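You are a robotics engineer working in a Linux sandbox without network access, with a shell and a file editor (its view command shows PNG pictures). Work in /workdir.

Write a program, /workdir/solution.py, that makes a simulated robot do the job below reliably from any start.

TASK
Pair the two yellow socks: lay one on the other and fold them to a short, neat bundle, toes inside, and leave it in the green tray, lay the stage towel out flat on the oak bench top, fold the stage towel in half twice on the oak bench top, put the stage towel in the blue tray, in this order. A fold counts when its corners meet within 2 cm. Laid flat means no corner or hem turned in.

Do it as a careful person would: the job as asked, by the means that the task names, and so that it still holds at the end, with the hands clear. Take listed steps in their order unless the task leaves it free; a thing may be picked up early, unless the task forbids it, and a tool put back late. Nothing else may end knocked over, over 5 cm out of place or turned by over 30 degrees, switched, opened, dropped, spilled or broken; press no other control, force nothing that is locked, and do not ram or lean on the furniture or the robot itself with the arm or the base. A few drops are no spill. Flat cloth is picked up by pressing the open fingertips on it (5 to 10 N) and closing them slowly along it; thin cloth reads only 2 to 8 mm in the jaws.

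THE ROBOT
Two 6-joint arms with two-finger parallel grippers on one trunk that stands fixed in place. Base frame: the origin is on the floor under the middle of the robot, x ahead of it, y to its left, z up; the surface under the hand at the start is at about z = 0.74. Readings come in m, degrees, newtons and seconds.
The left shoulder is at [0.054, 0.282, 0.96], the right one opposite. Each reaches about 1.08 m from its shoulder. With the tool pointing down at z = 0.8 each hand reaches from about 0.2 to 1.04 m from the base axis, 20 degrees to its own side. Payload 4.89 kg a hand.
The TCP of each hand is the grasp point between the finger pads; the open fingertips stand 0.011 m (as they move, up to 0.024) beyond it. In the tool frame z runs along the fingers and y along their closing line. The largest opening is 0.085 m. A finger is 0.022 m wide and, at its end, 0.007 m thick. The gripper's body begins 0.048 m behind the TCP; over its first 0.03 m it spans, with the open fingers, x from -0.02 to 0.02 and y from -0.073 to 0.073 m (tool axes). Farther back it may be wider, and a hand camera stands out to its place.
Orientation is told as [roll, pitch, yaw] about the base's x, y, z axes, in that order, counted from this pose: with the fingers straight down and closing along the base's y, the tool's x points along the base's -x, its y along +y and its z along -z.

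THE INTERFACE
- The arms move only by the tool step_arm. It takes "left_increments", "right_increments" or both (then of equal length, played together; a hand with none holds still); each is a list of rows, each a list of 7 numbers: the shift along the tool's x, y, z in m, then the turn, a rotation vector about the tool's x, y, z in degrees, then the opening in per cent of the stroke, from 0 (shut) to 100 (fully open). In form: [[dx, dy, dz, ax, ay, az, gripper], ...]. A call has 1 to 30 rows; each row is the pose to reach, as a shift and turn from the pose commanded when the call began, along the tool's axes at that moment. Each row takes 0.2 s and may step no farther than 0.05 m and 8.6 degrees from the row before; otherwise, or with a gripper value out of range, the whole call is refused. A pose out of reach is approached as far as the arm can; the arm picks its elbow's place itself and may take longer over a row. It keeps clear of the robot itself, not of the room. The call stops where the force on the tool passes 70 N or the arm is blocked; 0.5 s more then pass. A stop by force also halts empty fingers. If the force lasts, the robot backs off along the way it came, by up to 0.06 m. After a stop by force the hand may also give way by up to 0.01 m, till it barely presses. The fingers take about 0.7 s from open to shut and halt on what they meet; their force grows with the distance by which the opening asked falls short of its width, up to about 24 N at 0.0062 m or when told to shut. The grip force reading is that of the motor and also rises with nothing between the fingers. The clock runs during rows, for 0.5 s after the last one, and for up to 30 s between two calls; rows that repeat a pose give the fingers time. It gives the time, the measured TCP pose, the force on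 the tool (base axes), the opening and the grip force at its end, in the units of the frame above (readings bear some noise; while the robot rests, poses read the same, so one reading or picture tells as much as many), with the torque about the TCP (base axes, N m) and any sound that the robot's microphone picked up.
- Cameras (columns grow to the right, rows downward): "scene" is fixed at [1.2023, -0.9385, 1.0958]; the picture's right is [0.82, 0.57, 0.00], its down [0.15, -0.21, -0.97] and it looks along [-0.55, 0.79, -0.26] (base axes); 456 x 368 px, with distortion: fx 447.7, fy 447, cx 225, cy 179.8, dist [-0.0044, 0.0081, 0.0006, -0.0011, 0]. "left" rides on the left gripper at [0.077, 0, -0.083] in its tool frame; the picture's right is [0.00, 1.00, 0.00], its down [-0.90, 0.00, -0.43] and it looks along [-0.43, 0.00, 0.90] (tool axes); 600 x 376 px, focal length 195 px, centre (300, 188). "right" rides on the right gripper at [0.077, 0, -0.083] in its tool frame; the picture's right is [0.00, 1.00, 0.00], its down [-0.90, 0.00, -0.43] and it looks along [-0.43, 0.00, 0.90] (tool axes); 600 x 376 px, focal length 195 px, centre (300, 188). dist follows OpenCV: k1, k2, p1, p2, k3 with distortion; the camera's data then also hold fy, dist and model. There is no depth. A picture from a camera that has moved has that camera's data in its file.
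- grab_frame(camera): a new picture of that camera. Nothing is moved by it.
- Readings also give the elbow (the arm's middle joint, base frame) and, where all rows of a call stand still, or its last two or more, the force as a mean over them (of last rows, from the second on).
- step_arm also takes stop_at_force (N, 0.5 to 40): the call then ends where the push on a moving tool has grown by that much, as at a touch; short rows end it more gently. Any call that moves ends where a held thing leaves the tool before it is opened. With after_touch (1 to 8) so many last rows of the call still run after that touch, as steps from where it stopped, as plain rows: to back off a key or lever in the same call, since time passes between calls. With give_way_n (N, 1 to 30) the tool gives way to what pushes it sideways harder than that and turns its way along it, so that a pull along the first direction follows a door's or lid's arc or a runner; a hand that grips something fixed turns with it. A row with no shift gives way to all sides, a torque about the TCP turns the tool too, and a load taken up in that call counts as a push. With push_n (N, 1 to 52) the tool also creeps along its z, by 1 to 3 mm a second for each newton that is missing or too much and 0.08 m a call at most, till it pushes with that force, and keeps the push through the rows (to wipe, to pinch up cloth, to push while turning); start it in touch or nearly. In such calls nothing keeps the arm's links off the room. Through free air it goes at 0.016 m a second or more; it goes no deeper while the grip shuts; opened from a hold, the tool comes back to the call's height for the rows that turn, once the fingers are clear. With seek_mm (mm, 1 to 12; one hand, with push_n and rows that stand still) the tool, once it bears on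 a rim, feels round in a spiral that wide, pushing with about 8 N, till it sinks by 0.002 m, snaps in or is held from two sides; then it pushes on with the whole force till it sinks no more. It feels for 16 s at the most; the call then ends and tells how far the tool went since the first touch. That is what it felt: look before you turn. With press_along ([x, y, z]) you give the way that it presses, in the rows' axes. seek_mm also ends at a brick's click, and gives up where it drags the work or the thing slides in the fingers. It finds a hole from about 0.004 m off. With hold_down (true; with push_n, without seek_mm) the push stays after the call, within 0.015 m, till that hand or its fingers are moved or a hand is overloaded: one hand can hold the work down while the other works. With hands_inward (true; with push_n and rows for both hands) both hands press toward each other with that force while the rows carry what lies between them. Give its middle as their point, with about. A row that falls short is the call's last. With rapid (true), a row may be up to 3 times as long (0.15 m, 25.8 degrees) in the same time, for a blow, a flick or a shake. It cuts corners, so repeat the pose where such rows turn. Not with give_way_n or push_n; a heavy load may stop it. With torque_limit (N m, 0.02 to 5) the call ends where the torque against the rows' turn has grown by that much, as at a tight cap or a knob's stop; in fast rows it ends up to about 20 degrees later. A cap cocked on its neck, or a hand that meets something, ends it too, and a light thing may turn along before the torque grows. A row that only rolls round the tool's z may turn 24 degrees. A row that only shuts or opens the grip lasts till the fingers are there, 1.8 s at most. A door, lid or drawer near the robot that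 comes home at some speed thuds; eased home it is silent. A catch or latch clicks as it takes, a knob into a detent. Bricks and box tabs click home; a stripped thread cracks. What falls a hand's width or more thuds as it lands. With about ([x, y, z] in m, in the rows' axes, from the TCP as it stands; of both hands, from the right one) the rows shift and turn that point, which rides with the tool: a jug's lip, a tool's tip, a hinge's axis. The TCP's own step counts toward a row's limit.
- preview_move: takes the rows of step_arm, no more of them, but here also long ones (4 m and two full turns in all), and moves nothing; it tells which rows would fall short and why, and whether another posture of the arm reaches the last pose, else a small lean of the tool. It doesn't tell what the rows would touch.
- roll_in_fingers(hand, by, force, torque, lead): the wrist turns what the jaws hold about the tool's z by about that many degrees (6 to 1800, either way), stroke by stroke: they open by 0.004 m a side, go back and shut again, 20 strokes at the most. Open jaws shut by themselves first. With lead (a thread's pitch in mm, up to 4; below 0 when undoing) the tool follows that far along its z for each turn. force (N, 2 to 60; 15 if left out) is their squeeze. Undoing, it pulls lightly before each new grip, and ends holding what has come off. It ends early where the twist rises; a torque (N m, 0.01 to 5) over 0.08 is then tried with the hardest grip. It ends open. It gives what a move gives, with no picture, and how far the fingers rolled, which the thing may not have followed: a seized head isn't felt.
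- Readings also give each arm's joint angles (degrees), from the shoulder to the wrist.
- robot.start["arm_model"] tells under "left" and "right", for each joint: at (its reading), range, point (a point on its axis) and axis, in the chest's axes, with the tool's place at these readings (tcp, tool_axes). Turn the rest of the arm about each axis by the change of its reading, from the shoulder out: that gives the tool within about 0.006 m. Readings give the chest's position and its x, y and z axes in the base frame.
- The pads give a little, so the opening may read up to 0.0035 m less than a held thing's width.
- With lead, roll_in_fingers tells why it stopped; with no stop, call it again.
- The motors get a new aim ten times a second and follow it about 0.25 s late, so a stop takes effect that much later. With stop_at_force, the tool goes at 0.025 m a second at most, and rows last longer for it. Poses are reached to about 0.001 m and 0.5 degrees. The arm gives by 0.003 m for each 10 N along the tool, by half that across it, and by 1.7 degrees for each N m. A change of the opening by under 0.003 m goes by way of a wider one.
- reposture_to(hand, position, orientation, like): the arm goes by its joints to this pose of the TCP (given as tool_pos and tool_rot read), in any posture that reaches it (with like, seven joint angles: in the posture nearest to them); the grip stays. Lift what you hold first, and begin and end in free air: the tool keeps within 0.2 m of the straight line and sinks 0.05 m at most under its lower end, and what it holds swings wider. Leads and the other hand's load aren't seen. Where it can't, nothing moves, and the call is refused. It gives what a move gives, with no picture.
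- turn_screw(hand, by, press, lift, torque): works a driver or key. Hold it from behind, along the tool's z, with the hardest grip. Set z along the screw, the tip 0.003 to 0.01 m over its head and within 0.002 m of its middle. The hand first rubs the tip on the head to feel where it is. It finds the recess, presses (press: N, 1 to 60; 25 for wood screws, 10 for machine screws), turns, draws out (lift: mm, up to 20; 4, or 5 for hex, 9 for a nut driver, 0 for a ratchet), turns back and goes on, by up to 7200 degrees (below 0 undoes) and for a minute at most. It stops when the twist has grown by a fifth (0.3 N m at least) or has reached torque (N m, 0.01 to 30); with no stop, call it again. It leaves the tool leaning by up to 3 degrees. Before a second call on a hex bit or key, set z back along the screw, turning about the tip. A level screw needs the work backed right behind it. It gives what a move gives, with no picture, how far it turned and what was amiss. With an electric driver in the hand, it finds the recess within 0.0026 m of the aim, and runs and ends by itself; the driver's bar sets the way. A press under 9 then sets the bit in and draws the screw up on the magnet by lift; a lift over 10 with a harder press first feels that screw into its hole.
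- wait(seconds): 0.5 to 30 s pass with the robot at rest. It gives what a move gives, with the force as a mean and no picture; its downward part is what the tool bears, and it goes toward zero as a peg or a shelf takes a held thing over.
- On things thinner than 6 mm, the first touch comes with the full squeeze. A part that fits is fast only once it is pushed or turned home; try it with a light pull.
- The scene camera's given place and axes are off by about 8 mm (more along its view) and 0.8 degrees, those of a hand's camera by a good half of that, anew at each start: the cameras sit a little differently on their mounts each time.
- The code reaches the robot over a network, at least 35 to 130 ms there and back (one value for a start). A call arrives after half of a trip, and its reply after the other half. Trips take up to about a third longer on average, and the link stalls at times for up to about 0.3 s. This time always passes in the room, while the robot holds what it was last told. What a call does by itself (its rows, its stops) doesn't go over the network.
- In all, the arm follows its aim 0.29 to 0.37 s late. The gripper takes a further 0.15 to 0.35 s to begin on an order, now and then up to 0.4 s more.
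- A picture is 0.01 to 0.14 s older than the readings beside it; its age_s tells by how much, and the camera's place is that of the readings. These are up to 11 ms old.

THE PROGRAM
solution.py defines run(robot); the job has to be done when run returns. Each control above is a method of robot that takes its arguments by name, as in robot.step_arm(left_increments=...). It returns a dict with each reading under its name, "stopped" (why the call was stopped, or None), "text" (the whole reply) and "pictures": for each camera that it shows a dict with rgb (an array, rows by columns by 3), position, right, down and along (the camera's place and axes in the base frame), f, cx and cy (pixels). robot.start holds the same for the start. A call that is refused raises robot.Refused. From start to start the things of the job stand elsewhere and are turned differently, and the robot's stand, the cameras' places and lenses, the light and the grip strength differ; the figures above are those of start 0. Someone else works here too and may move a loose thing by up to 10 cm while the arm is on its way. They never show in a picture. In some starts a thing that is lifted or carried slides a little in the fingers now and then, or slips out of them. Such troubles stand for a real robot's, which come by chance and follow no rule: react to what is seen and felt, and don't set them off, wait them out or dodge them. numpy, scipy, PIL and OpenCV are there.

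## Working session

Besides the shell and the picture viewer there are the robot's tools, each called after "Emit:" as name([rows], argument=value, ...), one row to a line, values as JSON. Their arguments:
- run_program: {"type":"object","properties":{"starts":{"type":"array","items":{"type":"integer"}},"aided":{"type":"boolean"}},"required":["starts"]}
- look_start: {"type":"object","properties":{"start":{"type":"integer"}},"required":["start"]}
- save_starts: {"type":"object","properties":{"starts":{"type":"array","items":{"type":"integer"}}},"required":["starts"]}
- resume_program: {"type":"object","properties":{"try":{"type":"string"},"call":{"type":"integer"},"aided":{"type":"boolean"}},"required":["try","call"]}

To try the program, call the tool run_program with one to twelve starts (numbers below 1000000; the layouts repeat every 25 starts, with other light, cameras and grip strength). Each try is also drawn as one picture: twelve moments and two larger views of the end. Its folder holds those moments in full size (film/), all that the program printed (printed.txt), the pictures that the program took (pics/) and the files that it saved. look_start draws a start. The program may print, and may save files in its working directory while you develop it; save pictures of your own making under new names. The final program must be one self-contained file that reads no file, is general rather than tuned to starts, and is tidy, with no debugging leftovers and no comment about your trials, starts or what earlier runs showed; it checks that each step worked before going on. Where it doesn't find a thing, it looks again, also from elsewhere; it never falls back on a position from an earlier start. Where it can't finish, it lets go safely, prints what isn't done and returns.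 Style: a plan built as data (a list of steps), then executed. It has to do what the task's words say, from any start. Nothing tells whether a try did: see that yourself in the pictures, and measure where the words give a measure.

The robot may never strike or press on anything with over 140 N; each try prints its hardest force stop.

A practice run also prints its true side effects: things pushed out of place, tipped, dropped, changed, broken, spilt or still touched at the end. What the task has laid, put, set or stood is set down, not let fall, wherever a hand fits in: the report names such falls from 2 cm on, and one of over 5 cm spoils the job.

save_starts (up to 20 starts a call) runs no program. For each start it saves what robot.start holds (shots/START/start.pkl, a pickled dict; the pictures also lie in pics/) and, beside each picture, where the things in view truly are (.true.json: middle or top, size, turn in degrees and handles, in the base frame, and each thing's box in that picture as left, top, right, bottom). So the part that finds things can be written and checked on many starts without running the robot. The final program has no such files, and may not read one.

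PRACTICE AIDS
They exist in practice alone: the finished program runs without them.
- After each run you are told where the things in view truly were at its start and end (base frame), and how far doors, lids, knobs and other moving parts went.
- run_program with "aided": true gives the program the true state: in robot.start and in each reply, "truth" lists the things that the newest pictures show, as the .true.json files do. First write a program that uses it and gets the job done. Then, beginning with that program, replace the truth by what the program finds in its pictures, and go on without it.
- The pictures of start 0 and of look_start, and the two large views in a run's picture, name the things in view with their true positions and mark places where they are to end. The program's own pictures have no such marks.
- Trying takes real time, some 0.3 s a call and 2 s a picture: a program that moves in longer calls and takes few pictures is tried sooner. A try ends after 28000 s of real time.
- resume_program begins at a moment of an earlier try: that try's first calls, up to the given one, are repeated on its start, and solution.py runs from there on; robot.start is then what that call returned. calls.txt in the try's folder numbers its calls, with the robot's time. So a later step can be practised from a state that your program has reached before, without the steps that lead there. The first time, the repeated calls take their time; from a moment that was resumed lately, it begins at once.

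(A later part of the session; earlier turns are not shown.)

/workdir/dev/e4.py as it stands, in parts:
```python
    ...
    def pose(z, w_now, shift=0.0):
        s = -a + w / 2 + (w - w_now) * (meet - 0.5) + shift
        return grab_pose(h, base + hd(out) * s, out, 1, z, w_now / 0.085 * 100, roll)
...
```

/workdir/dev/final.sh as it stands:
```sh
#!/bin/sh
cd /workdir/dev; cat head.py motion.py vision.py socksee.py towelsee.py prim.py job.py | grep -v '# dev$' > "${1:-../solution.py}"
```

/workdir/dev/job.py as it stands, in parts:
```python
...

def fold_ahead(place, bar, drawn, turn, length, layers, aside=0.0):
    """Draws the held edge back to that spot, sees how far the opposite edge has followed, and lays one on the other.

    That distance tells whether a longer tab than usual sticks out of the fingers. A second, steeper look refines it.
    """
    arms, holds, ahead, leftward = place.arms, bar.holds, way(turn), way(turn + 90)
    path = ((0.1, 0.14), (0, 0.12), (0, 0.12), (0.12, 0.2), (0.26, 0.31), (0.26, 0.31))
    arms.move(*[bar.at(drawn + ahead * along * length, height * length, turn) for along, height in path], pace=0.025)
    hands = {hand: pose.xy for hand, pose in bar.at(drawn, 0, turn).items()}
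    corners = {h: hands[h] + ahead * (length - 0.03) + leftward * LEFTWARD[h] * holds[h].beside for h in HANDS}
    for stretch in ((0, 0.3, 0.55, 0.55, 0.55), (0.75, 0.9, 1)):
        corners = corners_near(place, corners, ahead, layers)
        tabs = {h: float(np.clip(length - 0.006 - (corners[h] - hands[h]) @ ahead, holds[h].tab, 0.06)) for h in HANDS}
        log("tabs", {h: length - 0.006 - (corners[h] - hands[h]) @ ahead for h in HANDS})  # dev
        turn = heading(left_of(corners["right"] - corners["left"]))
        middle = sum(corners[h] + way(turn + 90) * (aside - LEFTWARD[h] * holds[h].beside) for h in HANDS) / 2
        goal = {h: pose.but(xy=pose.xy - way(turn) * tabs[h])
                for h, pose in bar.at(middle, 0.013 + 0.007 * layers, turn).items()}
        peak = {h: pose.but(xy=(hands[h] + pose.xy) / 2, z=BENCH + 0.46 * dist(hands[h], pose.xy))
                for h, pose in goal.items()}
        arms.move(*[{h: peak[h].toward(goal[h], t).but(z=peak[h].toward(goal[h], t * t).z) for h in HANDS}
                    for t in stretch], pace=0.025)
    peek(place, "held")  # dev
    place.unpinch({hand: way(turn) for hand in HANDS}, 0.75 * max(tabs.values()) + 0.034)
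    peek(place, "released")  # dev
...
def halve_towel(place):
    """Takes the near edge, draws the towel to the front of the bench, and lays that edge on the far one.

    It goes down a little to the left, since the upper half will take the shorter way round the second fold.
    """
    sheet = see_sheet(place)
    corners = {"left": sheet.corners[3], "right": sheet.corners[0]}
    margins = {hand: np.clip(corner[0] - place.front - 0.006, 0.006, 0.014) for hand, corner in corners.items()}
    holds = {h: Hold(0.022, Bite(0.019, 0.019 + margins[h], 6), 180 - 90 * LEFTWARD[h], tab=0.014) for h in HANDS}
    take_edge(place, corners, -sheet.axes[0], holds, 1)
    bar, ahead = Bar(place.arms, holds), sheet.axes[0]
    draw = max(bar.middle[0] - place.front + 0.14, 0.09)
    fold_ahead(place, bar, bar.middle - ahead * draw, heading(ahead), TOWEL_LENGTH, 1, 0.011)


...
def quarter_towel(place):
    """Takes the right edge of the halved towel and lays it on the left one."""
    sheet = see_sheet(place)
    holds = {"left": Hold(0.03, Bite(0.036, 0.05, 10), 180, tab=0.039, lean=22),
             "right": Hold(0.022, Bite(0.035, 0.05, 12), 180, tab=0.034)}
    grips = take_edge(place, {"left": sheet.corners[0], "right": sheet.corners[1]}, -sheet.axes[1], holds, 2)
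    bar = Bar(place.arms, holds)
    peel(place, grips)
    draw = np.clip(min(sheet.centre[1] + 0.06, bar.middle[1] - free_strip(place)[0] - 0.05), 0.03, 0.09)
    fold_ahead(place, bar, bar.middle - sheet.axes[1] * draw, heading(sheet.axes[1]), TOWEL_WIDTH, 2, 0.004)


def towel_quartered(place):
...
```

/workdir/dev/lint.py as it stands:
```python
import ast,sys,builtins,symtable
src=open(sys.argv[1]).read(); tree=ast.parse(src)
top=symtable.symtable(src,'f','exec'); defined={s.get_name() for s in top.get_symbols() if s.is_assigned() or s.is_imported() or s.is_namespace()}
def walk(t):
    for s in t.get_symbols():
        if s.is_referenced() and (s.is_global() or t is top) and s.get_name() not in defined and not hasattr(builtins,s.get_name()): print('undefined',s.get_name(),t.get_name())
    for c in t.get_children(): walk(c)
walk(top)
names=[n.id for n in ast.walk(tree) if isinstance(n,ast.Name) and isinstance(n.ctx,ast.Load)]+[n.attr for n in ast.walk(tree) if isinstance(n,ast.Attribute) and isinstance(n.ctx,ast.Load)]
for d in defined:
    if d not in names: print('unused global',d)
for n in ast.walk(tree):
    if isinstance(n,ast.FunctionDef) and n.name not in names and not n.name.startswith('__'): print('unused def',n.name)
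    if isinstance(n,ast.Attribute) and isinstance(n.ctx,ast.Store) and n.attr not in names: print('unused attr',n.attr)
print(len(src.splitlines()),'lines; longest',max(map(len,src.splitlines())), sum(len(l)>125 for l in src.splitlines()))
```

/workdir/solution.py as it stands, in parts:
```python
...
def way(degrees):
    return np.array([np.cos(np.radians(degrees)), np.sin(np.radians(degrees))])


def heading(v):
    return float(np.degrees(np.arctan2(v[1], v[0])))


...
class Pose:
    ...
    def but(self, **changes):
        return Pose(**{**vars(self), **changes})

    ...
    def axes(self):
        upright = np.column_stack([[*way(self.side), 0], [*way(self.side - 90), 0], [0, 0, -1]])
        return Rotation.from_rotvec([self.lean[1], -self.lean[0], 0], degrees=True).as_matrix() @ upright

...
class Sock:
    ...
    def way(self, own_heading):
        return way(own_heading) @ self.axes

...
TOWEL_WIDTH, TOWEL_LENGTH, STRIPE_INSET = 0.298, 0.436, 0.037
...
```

View /workdir/view/b.png

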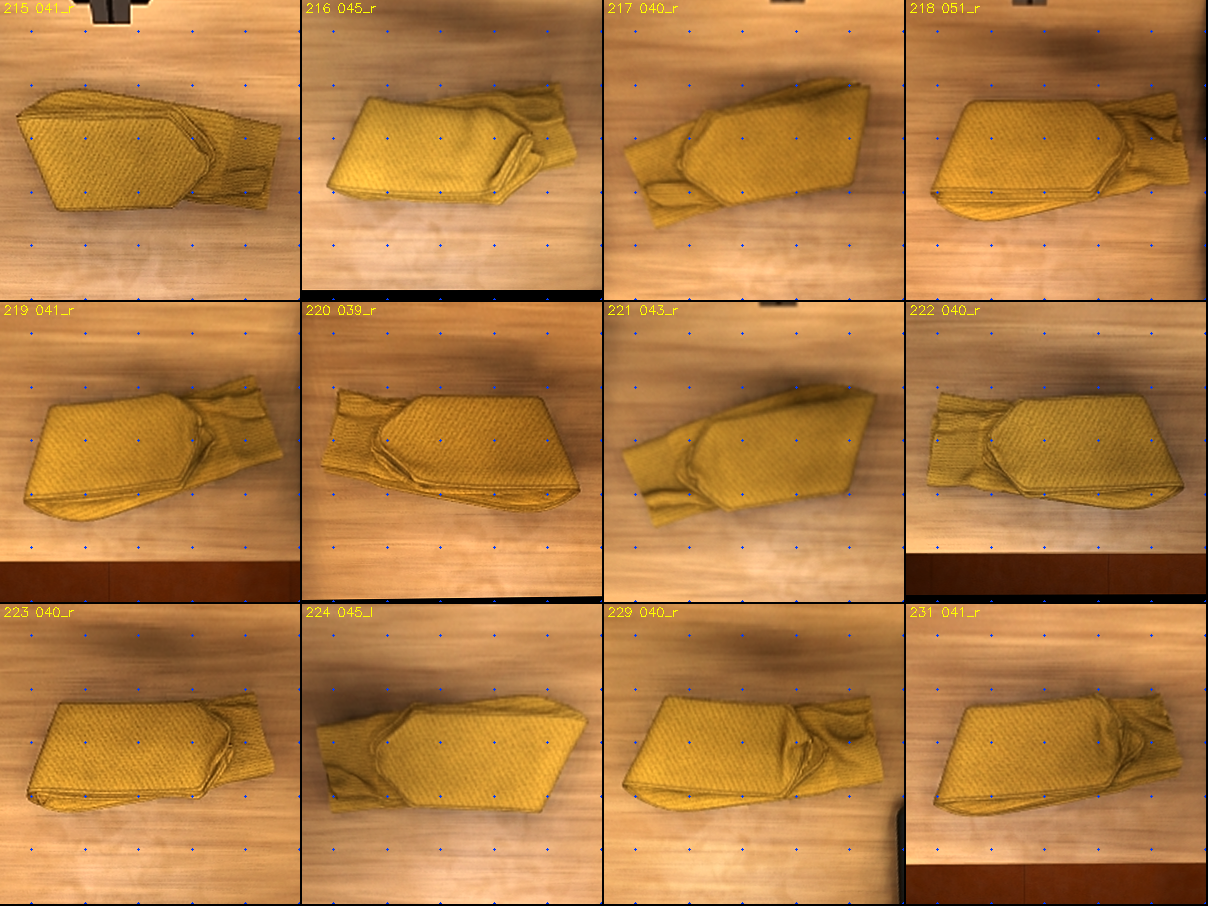

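```bash
cd /workdir/dev; cp job.py old/job_049.py; python3 - <<'EOF'
s=open('job.py').read()
def sub(a,b):
    global s
    assert s.count(a)==1,a
    s=s.replace(a,b)
sub("def fold_ahead(place, bar, drawn, turn, length, layers, aside=0.0):","def fold_ahead(place, bar, drawn, turn, length, layers, aside, beyond=0.0):")
sub("""    That distance tells whether a longer tab than usual sticks out of the fingers. A second, steeper look refines it.
""","""    That distance tells whether a longer tab than usual sticks out of the fingers. A second, steeper look refines it.
    The edge is aimed by aside to the left of the opposite one, and by beyond past it.
""")
sub("goal = {h: pose.but(xy=pose.xy - way(turn) * tabs[h])","goal = {h: pose.but(xy=pose.xy + way(turn) * (beyond - tabs[h]))")
sub("heading(ahead), TOWEL_LENGTH, 1, 0.011)","heading(ahead), TOWEL_LENGTH, 1, aside=0.009)")
sub("""    fold_ahead(place, bar, bar.middle - sheet.axes[1] * draw, heading(sheet.axes[1]), TOWEL_WIDTH, 2, 0.004)
""","""    fold_ahead(place, bar, bar.middle - sheet.axes[1] * draw, heading(sheet.axes[1]), TOWEL_WIDTH, 2,
               aside=0.004, beyond=0.005)
""")
open('job.py','w').write(s)
EOF
./final.sh; python3 lint.py ../solution.py; diff old/solution_049.py ../solution.py; python3 -m py_compile ../solution.py
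```

```text
1495 lines; longest 120 0
1306c1306
< def fold_ahead(place, bar, drawn, turn, length, layers, aside=0.0):
---
> def fold_ahead(place, bar, drawn, turn, length, layers, aside, beyond=0.0):
1309a1310
>     The edge is aimed by aside to the left of the opposite one, and by beyond past it.
1321c1322
<         goal = {h: pose.but(xy=pose.xy - way(turn) * tabs[h])
---
>         goal = {h: pose.but(xy=pose.xy + way(turn) * (beyond - tabs[h]))
1344c1345
<     fold_ahead(place, bar, bar.middle - ahead * draw, heading(ahead), TOWEL_LENGTH, 1, 0.011)
---
>     fold_ahead(place, bar, bar.middle - ahead * draw, heading(ahead), TOWEL_LENGTH, 1, aside=0.009)
1377c1378,1379
<     fold_ahead(place, bar, bar.middle - sheet.axes[1] * draw, heading(sheet.axes[1]), TOWEL_WIDTH, 2, 0.004)
---
>     fold_ahead(place, bar, bar.middle - sheet.axes[1] * draw, heading(sheet.axes[1]), TOWEL_WIDTH, 2,
>                aside=0.004, beyond=0.005)
```

Emit:
run_program(starts=[225,226,227,228,230,232,233,234,235,236,240,249], aided=false)

```text
start 225: the program ran to its end; ended at 277 s after 145 calls; force stops 0; side effects: none; picture: runs/050_start225/film.png
truly, at the start (base frame, m): green tray inside top [0.943, -0.358, 0.744], turned -87.0 degrees; yellow sock middle [0.729, 0.008, 0.742]; yellow sock middle [0.891, 0.009, 0.743]; stage towel middle [0.809, 0.403, 0.768]; oak bench top top [0.949, -0.15, 0.74], turned -90.0 degrees; blue tray inside top [0.711, -0.434, 0.744], turned -89.0 degrees; grey basket middle [0.832, 0.406, 0.775], turned -94.0 degrees; blue tray middle [0.711, -0.434, 0.757], turned -89.0 degrees
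truly, at the end (base frame, m): green tray inside top [0.943, -0.358, 0.744], turned -87.0 degrees; yellow sock middle [0.939, -0.364, 0.76]; yellow sock middle [0.945, -0.365, 0.759]; stage towel middle [0.714, -0.44, 0.756]; oak bench top top [0.949, -0.15, 0.74], turned -90.0 degrees; blue tray inside top [0.711, -0.434, 0.744], turned -89.0 degrees; blue tray middle [0.711, -0.434, 0.757], turned -89.0 degrees; grey basket middle [0.832, 0.406, 0.775], turned -94.0 degrees

start 226: the program ran to its end; ended at 269 s after 142 calls; force stops 0; side effects: none; picture: runs/050_start226/film.png
truly, at the start (base frame, m): green tray inside top [0.935, -0.426, 0.744], turned -93.0 degrees; yellow sock middle [0.891, -0.058, 0.742]; yellow sock middle [0.68, -0.083, 0.743]; stage towel middle [0.809, 0.352, 0.768]; oak bench top top [0.949, -0.2, 0.74], turned -90.0 degrees; blue tray inside top [0.697, -0.424, 0.744], turned -94.0 degrees; blue tray middle [0.697, -0.424, 0.757], turned -94.0 degrees
truly, at the end (base frame, m): yellow sock middle [0.942, -0.425, 0.759]; yellow sock middle [0.938, -0.428, 0.759]; stage towel middle [0.701, -0.421, 0.756]; oak bench top top [0.949, -0.2, 0.74], turned -90.0 degrees; blue tray inside top [0.697, -0.424, 0.744], turned -94.0 degrees; blue tray middle [0.697, -0.424, 0.757], turned -94.0 degrees; grey basket middle [0.841, 0.331, 0.775], turned -88.0 degrees

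start 227: the program ran to its end; ended at 269 s after 141 calls; force stops 0; side effects: none; picture: runs/050_start227/film.png
truly, at the start (base frame, m): green tray inside top [0.928, -0.47, 0.744], turned -90.0 degrees; yellow sock middle [0.73, -0.099, 0.742]; yellow sock middle [0.89, -0.143, 0.743]; stage towel middle [0.809, 0.303, 0.767]; oak bench top top [0.949, -0.25, 0.74], turned -90.0 degrees; blue tray inside top [0.697, -0.503, 0.744], turned -87.0 degrees; grey basket middle [0.836, 0.304, 0.775], turned -84.0 degrees; blue tray middle [0.697, -0.503, 0.757], turned -87.0 degrees
truly, at the end (base frame, m): yellow sock middle [0.917, -0.477, 0.76]; yellow sock middle [0.923, -0.474, 0.759]; stage towel middle [0.699, -0.497, 0.756]; oak bench top top [0.949, -0.25, 0.74], turned -90.0 degrees; blue tray inside top [0.697, -0.503, 0.744], turned -87.0 degrees; blue tray middle [0.697, -0.503, 0.757], turned -87.0 degrees; grey basket middle [0.836, 0.304, 0.775], turned -84.0 degrees

start 228: the program ran to its end; ended at 283 s after 150 calls; force stops 0; side effects: none; picture: runs/050_start228/film.png
truly, at the start (base frame, m): green tray inside top [0.941, -0.369, 0.744], turned -85.0 degrees; yellow sock middle [0.891, -0.034, 0.742]; yellow sock middle [0.73, -0.007, 0.743]; stage towel middle [0.809, 0.402, 0.768]; oak bench top top [0.949, -0.15, 0.74], turned -90.0 degrees; blue tray inside top [0.692, -0.44, 0.744], turned -93.0 degrees; blue tray middle [0.692, -0.44, 0.757], turned -93.0 degrees; grey basket middle [0.842, 0.384, 0.775], turned -90.0 degrees
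truly, at the end (base frame, m): green tray inside top [0.941, -0.369, 0.744], turned -85.0 degrees; yellow sock middle [0.944, -0.369, 0.76]; yellow sock middle [0.947, -0.371, 0.76]; stage towel middle [0.691, -0.442, 0.756]; oak bench top top [0.949, -0.15, 0.74], turned -90.0 degrees; blue tray inside top [0.692, -0.44, 0.744], turned -93.0 degrees; blue tray middle [0.692, -0.44, 0.757], turned -93.0 degrees; grey basket middle [0.843, 0.384, 0.775], turned -90.0 degrees

start 230: the program ran to its end; ended at 259 s after 141 calls; force stops 0; side effects: none; picture: runs/050_start230/film.png
truly, at the start (base frame, m): green tray inside top [0.94, -0.429, 0.744], turned -82.0 degrees; yellow sock middle [0.681, -0.034, 0.742]; yellow sock middle [0.939, -0.092, 0.743]; stage towel middle [0.808, 0.352, 0.767]; oak bench top top [0.949, -0.2, 0.74], turned -90.0 degrees; blue tray inside top [0.693, -0.477, 0.744], turned -86.0 degrees; blue tray middle [0.693, -0.477, 0.757], turned -86.0 degrees
truly, at the end (base frame, m): green tray inside top [0.94, -0.429, 0.744], turned -82.0 degrees; yellow sock middle [0.931, -0.429, 0.759]; yellow sock middle [0.936, -0.432, 0.759]; stage towel middle [0.693, -0.478, 0.756]; oak bench top top [0.949, -0.2, 0.74], turned -90.0 degrees; blue tray inside top [0.693, -0.477, 0.744], turned -86.0 degrees; blue tray middle [0.693, -0.477, 0.757], turned -86.0 degrees; grey basket middle [0.834, 0.342, 0.775], turned -92.0 degrees

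start 232: the program ran to its end; ended at 271 s after 141 calls; force stops 0; side effects: none; picture: runs/050_start232/film.png
truly, at the start (base frame, m): green tray inside top [0.933, -0.516, 0.744], turned -91.0 degrees; yellow sock middle [0.68, -0.148, 0.742]; yellow sock middle [0.94, -0.188, 0.743]; stage towel middle [0.809, 0.252, 0.767]; oak bench top top [0.949, -0.3, 0.74], turned -90.0 degrees; blue tray inside top [0.696, -0.544, 0.744], turned -85.0 degrees; grey basket middle [0.822, 0.222, 0.775], turned -90.0 degrees; blue tray middle [0.696, -0.544, 0.757], turned -85.0 degrees
truly, at the end (base frame, m): yellow sock middle [0.93, -0.515, 0.759]; yellow sock middle [0.94, -0.519, 0.76]; stage towel middle [0.696, -0.548, 0.756]; oak bench top top [0.949, -0.3, 0.74], turned -90.0 degrees; blue tray inside top [0.696, -0.544, 0.744], turned -85.0 degrees; blue tray middle [0.696, -0.544, 0.757], turned -85.0 degrees; grey basket middle [0.819, 0.234, 0.775], turned -89.0 degrees

start 233: the program ran to its end; ended at 289 s after 145 calls; force stops 0; side effects: none; picture: runs/050_start233/film.png
truly, at the start (base frame, m): green tray inside top [0.934, -0.298, 0.744], turned -93.0 degrees; yellow sock middle [0.73, 0.052, 0.742]; yellow sock middle [0.94, 0.028, 0.743]; stage towel middle [0.808, 0.453, 0.767]; oak bench top top [0.949, -0.1, 0.74], turned -90.0 degrees; blue tray inside top [0.692, -0.326, 0.744], turned -90.0 degrees; grey basket middle [0.816, 0.458, 0.775], turned -87.0 degrees; blue tray middle [0.692, -0.326, 0.757], turned -90.0 degrees
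truly, at the end (base frame, m): green tray inside top [0.934, -0.298, 0.744], turned -93.0 degrees; yellow sock middle [0.94, -0.303, 0.759]; yellow sock middle [0.944, -0.305, 0.76]; stage towel middle [0.695, -0.324, 0.756]; oak bench top top [0.949, -0.1, 0.74], turned -90.0 degrees; blue tray inside top [0.692, -0.326, 0.744], turned -90.0 degrees; blue tray middle [0.692, -0.326, 0.757], turned -90.0 degrees; grey basket middle [0.801, 0.439, 0.775], turned -87.0 degrees

start 234: the program ran to its end; ended at 260 s after 135 calls; force stops 0; side effects: none; picture: runs/050_start234/film.png
truly, at the start (base frame, m): green tray inside top [0.929, -0.488, 0.744], turned -89.0 degrees; yellow sock middle [0.681, -0.118, 0.742]; yellow sock middle [0.891, -0.104, 0.743]; stage towel middle [0.809, 0.302, 0.768]; oak bench top top [0.949, -0.25, 0.74], turned -90.0 degrees; blue tray inside top [0.7, -0.472, 0.744], turned -92.0 degrees; grey basket middle [0.81, 0.305, 0.775], turned -92.0 degrees; blue tray middle [0.7, -0.472, 0.757], turned -92.0 degrees
truly, at the end (base frame, m): green tray inside top [0.929, -0.488, 0.744], turned -89.0 degrees; yellow sock middle [0.919, -0.497, 0.759]; yellow sock middle [0.925, -0.495, 0.759]; stage towel middle [0.699, -0.479, 0.755]; oak bench top top [0.949, -0.25, 0.74], turned -90.0 degrees; blue tray inside top [0.7, -0.472, 0.744], turned -92.0 degrees; blue tray middle [0.7, -0.472, 0.757], turned -92.0 degrees; grey basket middle [0.81, 0.305, 0.775], turned -92.0 degrees

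start 235: the program ran to its end; ended at 276 s after 145 calls; force stops 0; side effects: none; picture: runs/050_start235/film.png
truly, at the start (base frame, m): green tray inside top [0.94, -0.424, 0.744], turned -83.0 degrees; yellow sock middle [0.891, -0.067, 0.742]; yellow sock middle [0.73, -0.039, 0.743]; stage towel middle [0.809, 0.353, 0.767]; oak bench top top [0.949, -0.2, 0.74], turned -90.0 degrees; blue tray inside top [0.702, -0.476, 0.744], turned -94.0 degrees; blue tray middle [0.702, -0.476, 0.757], turned -94.0 degrees
truly, at the end (base frame, m): green tray inside top [0.94, -0.424, 0.744], turned -83.0 degrees; yellow sock middle [0.945, -0.429, 0.759]; yellow sock middle [0.937, -0.431, 0.76]; stage towel middle [0.699, -0.474, 0.757]; oak bench top top [0.949, -0.2, 0.74], turned -90.0 degrees; blue tray inside top [0.702, -0.476, 0.744], turned -94.0 degrees; blue tray middle [0.702, -0.476, 0.757], turned -94.0 degrees; grey basket middle [0.817, 0.342, 0.775], turned -87.0 degrees

start 236: the program ran to its end; ended at 288 s after 154 calls; force stops 0; side effects: none; picture: runs/050_start236/film.png
truly, at the start (base frame, m): green tray inside top [0.928, -0.416, 0.744], turned -95.0 degrees; yellow sock middle [0.89, -0.068, 0.742]; yellow sock middle [0.681, -0.061, 0.743]; stage towel middle [0.809, 0.352, 0.768]; oak bench top top [0.949, -0.2, 0.74], turned -90.0 degrees; blue tray inside top [0.691, -0.509, 0.744], turned -91.0 degrees; blue tray middle [0.691, -0.509, 0.757], turned -91.0 degrees; grey basket middle [0.833, 0.34, 0.775], turned -89.0 degrees
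truly, at the end (base frame, m): green tray inside top [0.928, -0.416, 0.744], turned -95.0 degrees; yellow sock middle [0.931, -0.426, 0.76]; yellow sock middle [0.928, -0.425, 0.76]; stage towel middle [0.684, -0.512, 0.757]; oak bench top top [0.949, -0.2, 0.74], turned -90.0 degrees; blue tray inside top [0.691, -0.509, 0.744], turned -91.0 degrees; blue tray middle [0.691, -0.509, 0.757], turned -91.0 degrees; grey basket middle [0.834, 0.34, 0.775], turned -88.0 degrees

start 240: the program ran to its end; ended at 264 s after 135 calls; force stops 0; side effects: none; picture: runs/050_start240/film.png
truly, at the start (base frame, m): green tray inside top [0.937, -0.519, 0.744], turned -98.0 degrees; yellow sock middle [0.729, -0.159, 0.742]; yellow sock middle [0.94, -0.173, 0.743]; stage towel middle [0.809, 0.252, 0.767]; oak bench top top [0.949, -0.3, 0.74], turned -90.0 degrees; blue tray inside top [0.701, -0.606, 0.744], turned -87.0 degrees; grey basket middle [0.829, 0.238, 0.775], turned -97.0 degrees
truly, at the end (base frame, m): yellow sock middle [0.93, -0.523, 0.759]; yellow sock middle [0.938, -0.521, 0.76]; stage towel middle [0.705, -0.608, 0.755]; oak bench top top [0.949, -0.3, 0.74], turned -90.0 degrees; blue tray inside top [0.701, -0.606, 0.744], turned -87.0 degrees; blue tray middle [0.701, -0.606, 0.757], turned -87.0 degrees; grey basket middle [0.828, 0.239, 0.775], turned -97.0 degrees

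start 249: the program ran to its end; ended at 271 s after 141 calls; force stops 0; side effects: none; picture: runs/050_start249/film.png
truly, at the start (base frame, m): green tray inside top [0.93, -0.38, 0.744], turned -90.0 degrees; yellow sock middle [0.729, -0.028, 0.742]; yellow sock middle [0.94, -0.012, 0.743]; stage towel middle [0.809, 0.402, 0.767]; oak bench top top [0.949, -0.15, 0.74], turned -90.0 degrees; blue tray inside top [0.707, -0.427, 0.744], turned -92.0 degrees; grey basket middle [0.816, 0.407, 0.775], turned -89.0 degrees; blue tray middle [0.707, -0.427, 0.757], turned -92.0 degrees
truly, at the end (base frame, m): green tray inside top [0.93, -0.38, 0.744], turned -90.0 degrees; yellow sock middle [0.927, -0.383, 0.759]; yellow sock middle [0.931, -0.384, 0.76]; stage towel middle [0.708, -0.426, 0.757]; oak bench top top [0.949, -0.15, 0.74], turned -90.0 degrees; blue tray inside top [0.707, -0.427, 0.744], turned -92.0 degrees; blue tray middle [0.707, -0.427, 0.757], turned -92.0 degrees; grey basket middle [0.816, 0.407, 0.775], turned -89.0 degrees
```

```bash
cd /workdir; cp solution.py dev/old/solution_050.py; cmp solution.py runs/050_start225/solution.py && echo same; for d in runs/050_*; do echo "$d: printed: $(cat $d/printed.txt | tr '\n' '|')"; done; cd dev; for w in flat half quart tray bundle traycorner quartcorner; do echo == $w; python3 fv.py '050_*' $w; done
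```

```text
same
runs/050_start225: printed: 
runs/050_start226: printed: 
runs/050_start227: printed: 
runs/050_start228: printed: 
runs/050_start230: printed: 
runs/050_start232: printed: 
runs/050_start233: printed: 
runs/050_start234: printed: 
runs/050_start235: printed: 
runs/050_start236: printed: 
runs/050_start240: printed: 
runs/050_start249: printed: 
== flat
225 102_right.png [445. 300.] [443. 291. 426. 298.] 0.1285
226 099_right.png [442. 300.] [440. 297. 428. 297.] 0.1274
227 097_right.png [445. 295.] [436. 290. 431. 297.] 0.1279
228 108_right.png [442. 297.] [435. 292. 427. 296.] 0.1255
230 098_right.png [443. 298.] [436. 297. 435. 294.] 0.1286
232 098_right.png [444. 296.] [431. 296. 433. 298.] 0.1271
233 103_left.png [445. 299.] [434. 295. 440. 295.] 0.1289
234 090_right.png [443. 300.] [435. 296. 436. 295.] 0.1279
235 102_right.png [454. 305.] [447. 288. 438. 302.] 0.1329
236 113_right.png [451. 304.] [449. 296. 438. 301.] 0.1322
240 090_right.png [443. 297.] [438. 294. 434. 297.] 0.1277
249 098_right.png [444. 298.] [436. 291. 434. 296.] 0.1274
== half
225 123_left.png [222. 308.] [220. 302. 214. 311.] 0.0659
226 120_right.png [218. 306.] [216. 303. 214. 306.] 0.0652
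227 118_right.png [218. 307.] [220. 304. 219. 306.] 0.0658
228 129_right.png [219. 307.] [219. 303. 213. 301.] 0.0652
230 119_right.png [220. 304.] [221. 305. 218. 305.] 0.0655
232 119_right.png [218. 308.] [217. 308. 213. 302.] 0.0653
233 124_left.png [218. 305.] [217. 306. 216. 306.] 0.0657
234 111_right.png [220. 306.] [219. 307. 217. 301.] 0.0656
235 123_right.png [222. 316.] [222. 309. 220. 310.] 0.068
236 134_right.png [224. 316.] [221. 310. 222. 315.] 0.0682
240 111_right.png [220. 302.] [215. 302. 219. 305.] 0.0655
249 119_right.png [220. 309.] [220. 308. 216. 304.] 0.0657
== quart
225 146_left.png [231. 163.] [235. 161. 213. 153.]
226 144_right.png [229. 157.] [228. 157. 220. 148.]
227 142_right.png [229. 163.] [228. 161. 220. 148.]
228 152_left.png [227. 163.] [229. 163. 219. 150.]
230 142_right.png [233. 161.] [225. 159. 226. 148.]
232 143_right.png [224. 156.] [223. 156. 222. 146.]
233 147_left.png [228. 158.] [226. 160. 216. 151.]
234 135_right.png [224. 161.] [224. 160. 215. 151.]
235 146_right.png [239. 164.] [240. 157. 225. 152.]
236 157_right.png [241. 163.] [238. 162. 229. 150.]
240 135_right.png [230. 158.] [225. 158. 224. 148.]
249 143_left.png [236. 162.] [236. 157. 223. 151.]
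== tray
225 175_right.png [168. 229.] [165. 228. 153. 229.]
226 172_right.png [161. 231.] [157. 222. 151. 230.]
227 170_right.png [168. 237.] [160. 225. 156. 233.]
228 181_right.png [178. 230.] [163. 226. 147. 230.]
230 171_right.png [162. 236.] [161. 229. 150. 228.]
232 171_right.png [160. 229.] [155. 225. 147. 228.]
233 175_right.png [164. 234.] [161. 226. 152. 229.]
234 164_right.png [165. 229.] [164. 227. 146. 224.]
235 175_right.png [167. 239.] [159. 229. 164. 238.]
236 185_right.png [170. 236.] [161. 233. 155. 236.]
240 163_right.png [162. 234.] [160. 229. 151. 225.]
249 171_right.png [164. 231.] [158. 228. 154. 229.]
== bundle
225 072_right.png [108. 113.]
226 068_right.png [105. 116.]
227 067_right.png [110. 121.]
228 067_right.png [110. 117.]
230 067_right.png [111. 125.]
232 067_right.png [117. 121.]
233 070_right.png [112. 120.]
234 066_right.png [111. 116.]
235 071_right.png [115. 118.]
236 082_right.png [106. 119.]
240 067_right.png [107. 117.]
249 067_right.png [112. 118.]
== traycorner
225 175_right.png [168. 229.] [165. 228. 153. 229.]
226 172_right.png [161. 231.] [157. 222. 151. 230.]
227 170_right.png [168. 237.] [160. 225. 156. 233.]
228 181_right.png [178. 230.] [163. 226. 147. 230.]
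230 171_right.png [162. 236.] [161. 229. 150. 228.]
232 171_right.png [160. 229.] [155. 225. 147. 228.]
233 175_right.png [164. 234.] [161. 226. 152. 229.]
234 164_right.png [165. 229.] [164. 227. 146. 224.]
235 175_right.png [167. 239.] [159. 229. 164. 238.]
236 185_right.png [170. 236.] [161. 233. 155. 236.]
240 163_right.png [162. 234.] [160. 229. 151. 225.]
249 171_right.png [164. 231.] [158. 228. 154. 229.]
== quartcorner
225 146_left.png [231. 163.] [235. 161. 213. 153.]
226 144_right.png [229. 157.] [228. 157. 220. 148.]
227 142_right.png [229. 163.] [228. 161. 220. 148.]
228 152_left.png [227. 163.] [229. 163. 219. 150.]
230 142_right.png [233. 161.] [225. 159. 226. 148.]
232 143_right.png [224. 156.] [223. 156. 222. 146.]
233 147_left.png [228. 158.] [226. 160. 216. 151.]
234 135_right.png [224. 161.] [224. 160. 215. 151.]
235 146_right.png [239. 164.] [240. 157. 225. 152.]
236 157_right.png [241. 163.] [238. 162. 229. 150.]
240 135_right.png [230. 158.] [225. 158. 224. 148.]
249 143_left.png [236. 162.] [236. 157. 223. 151.]
```

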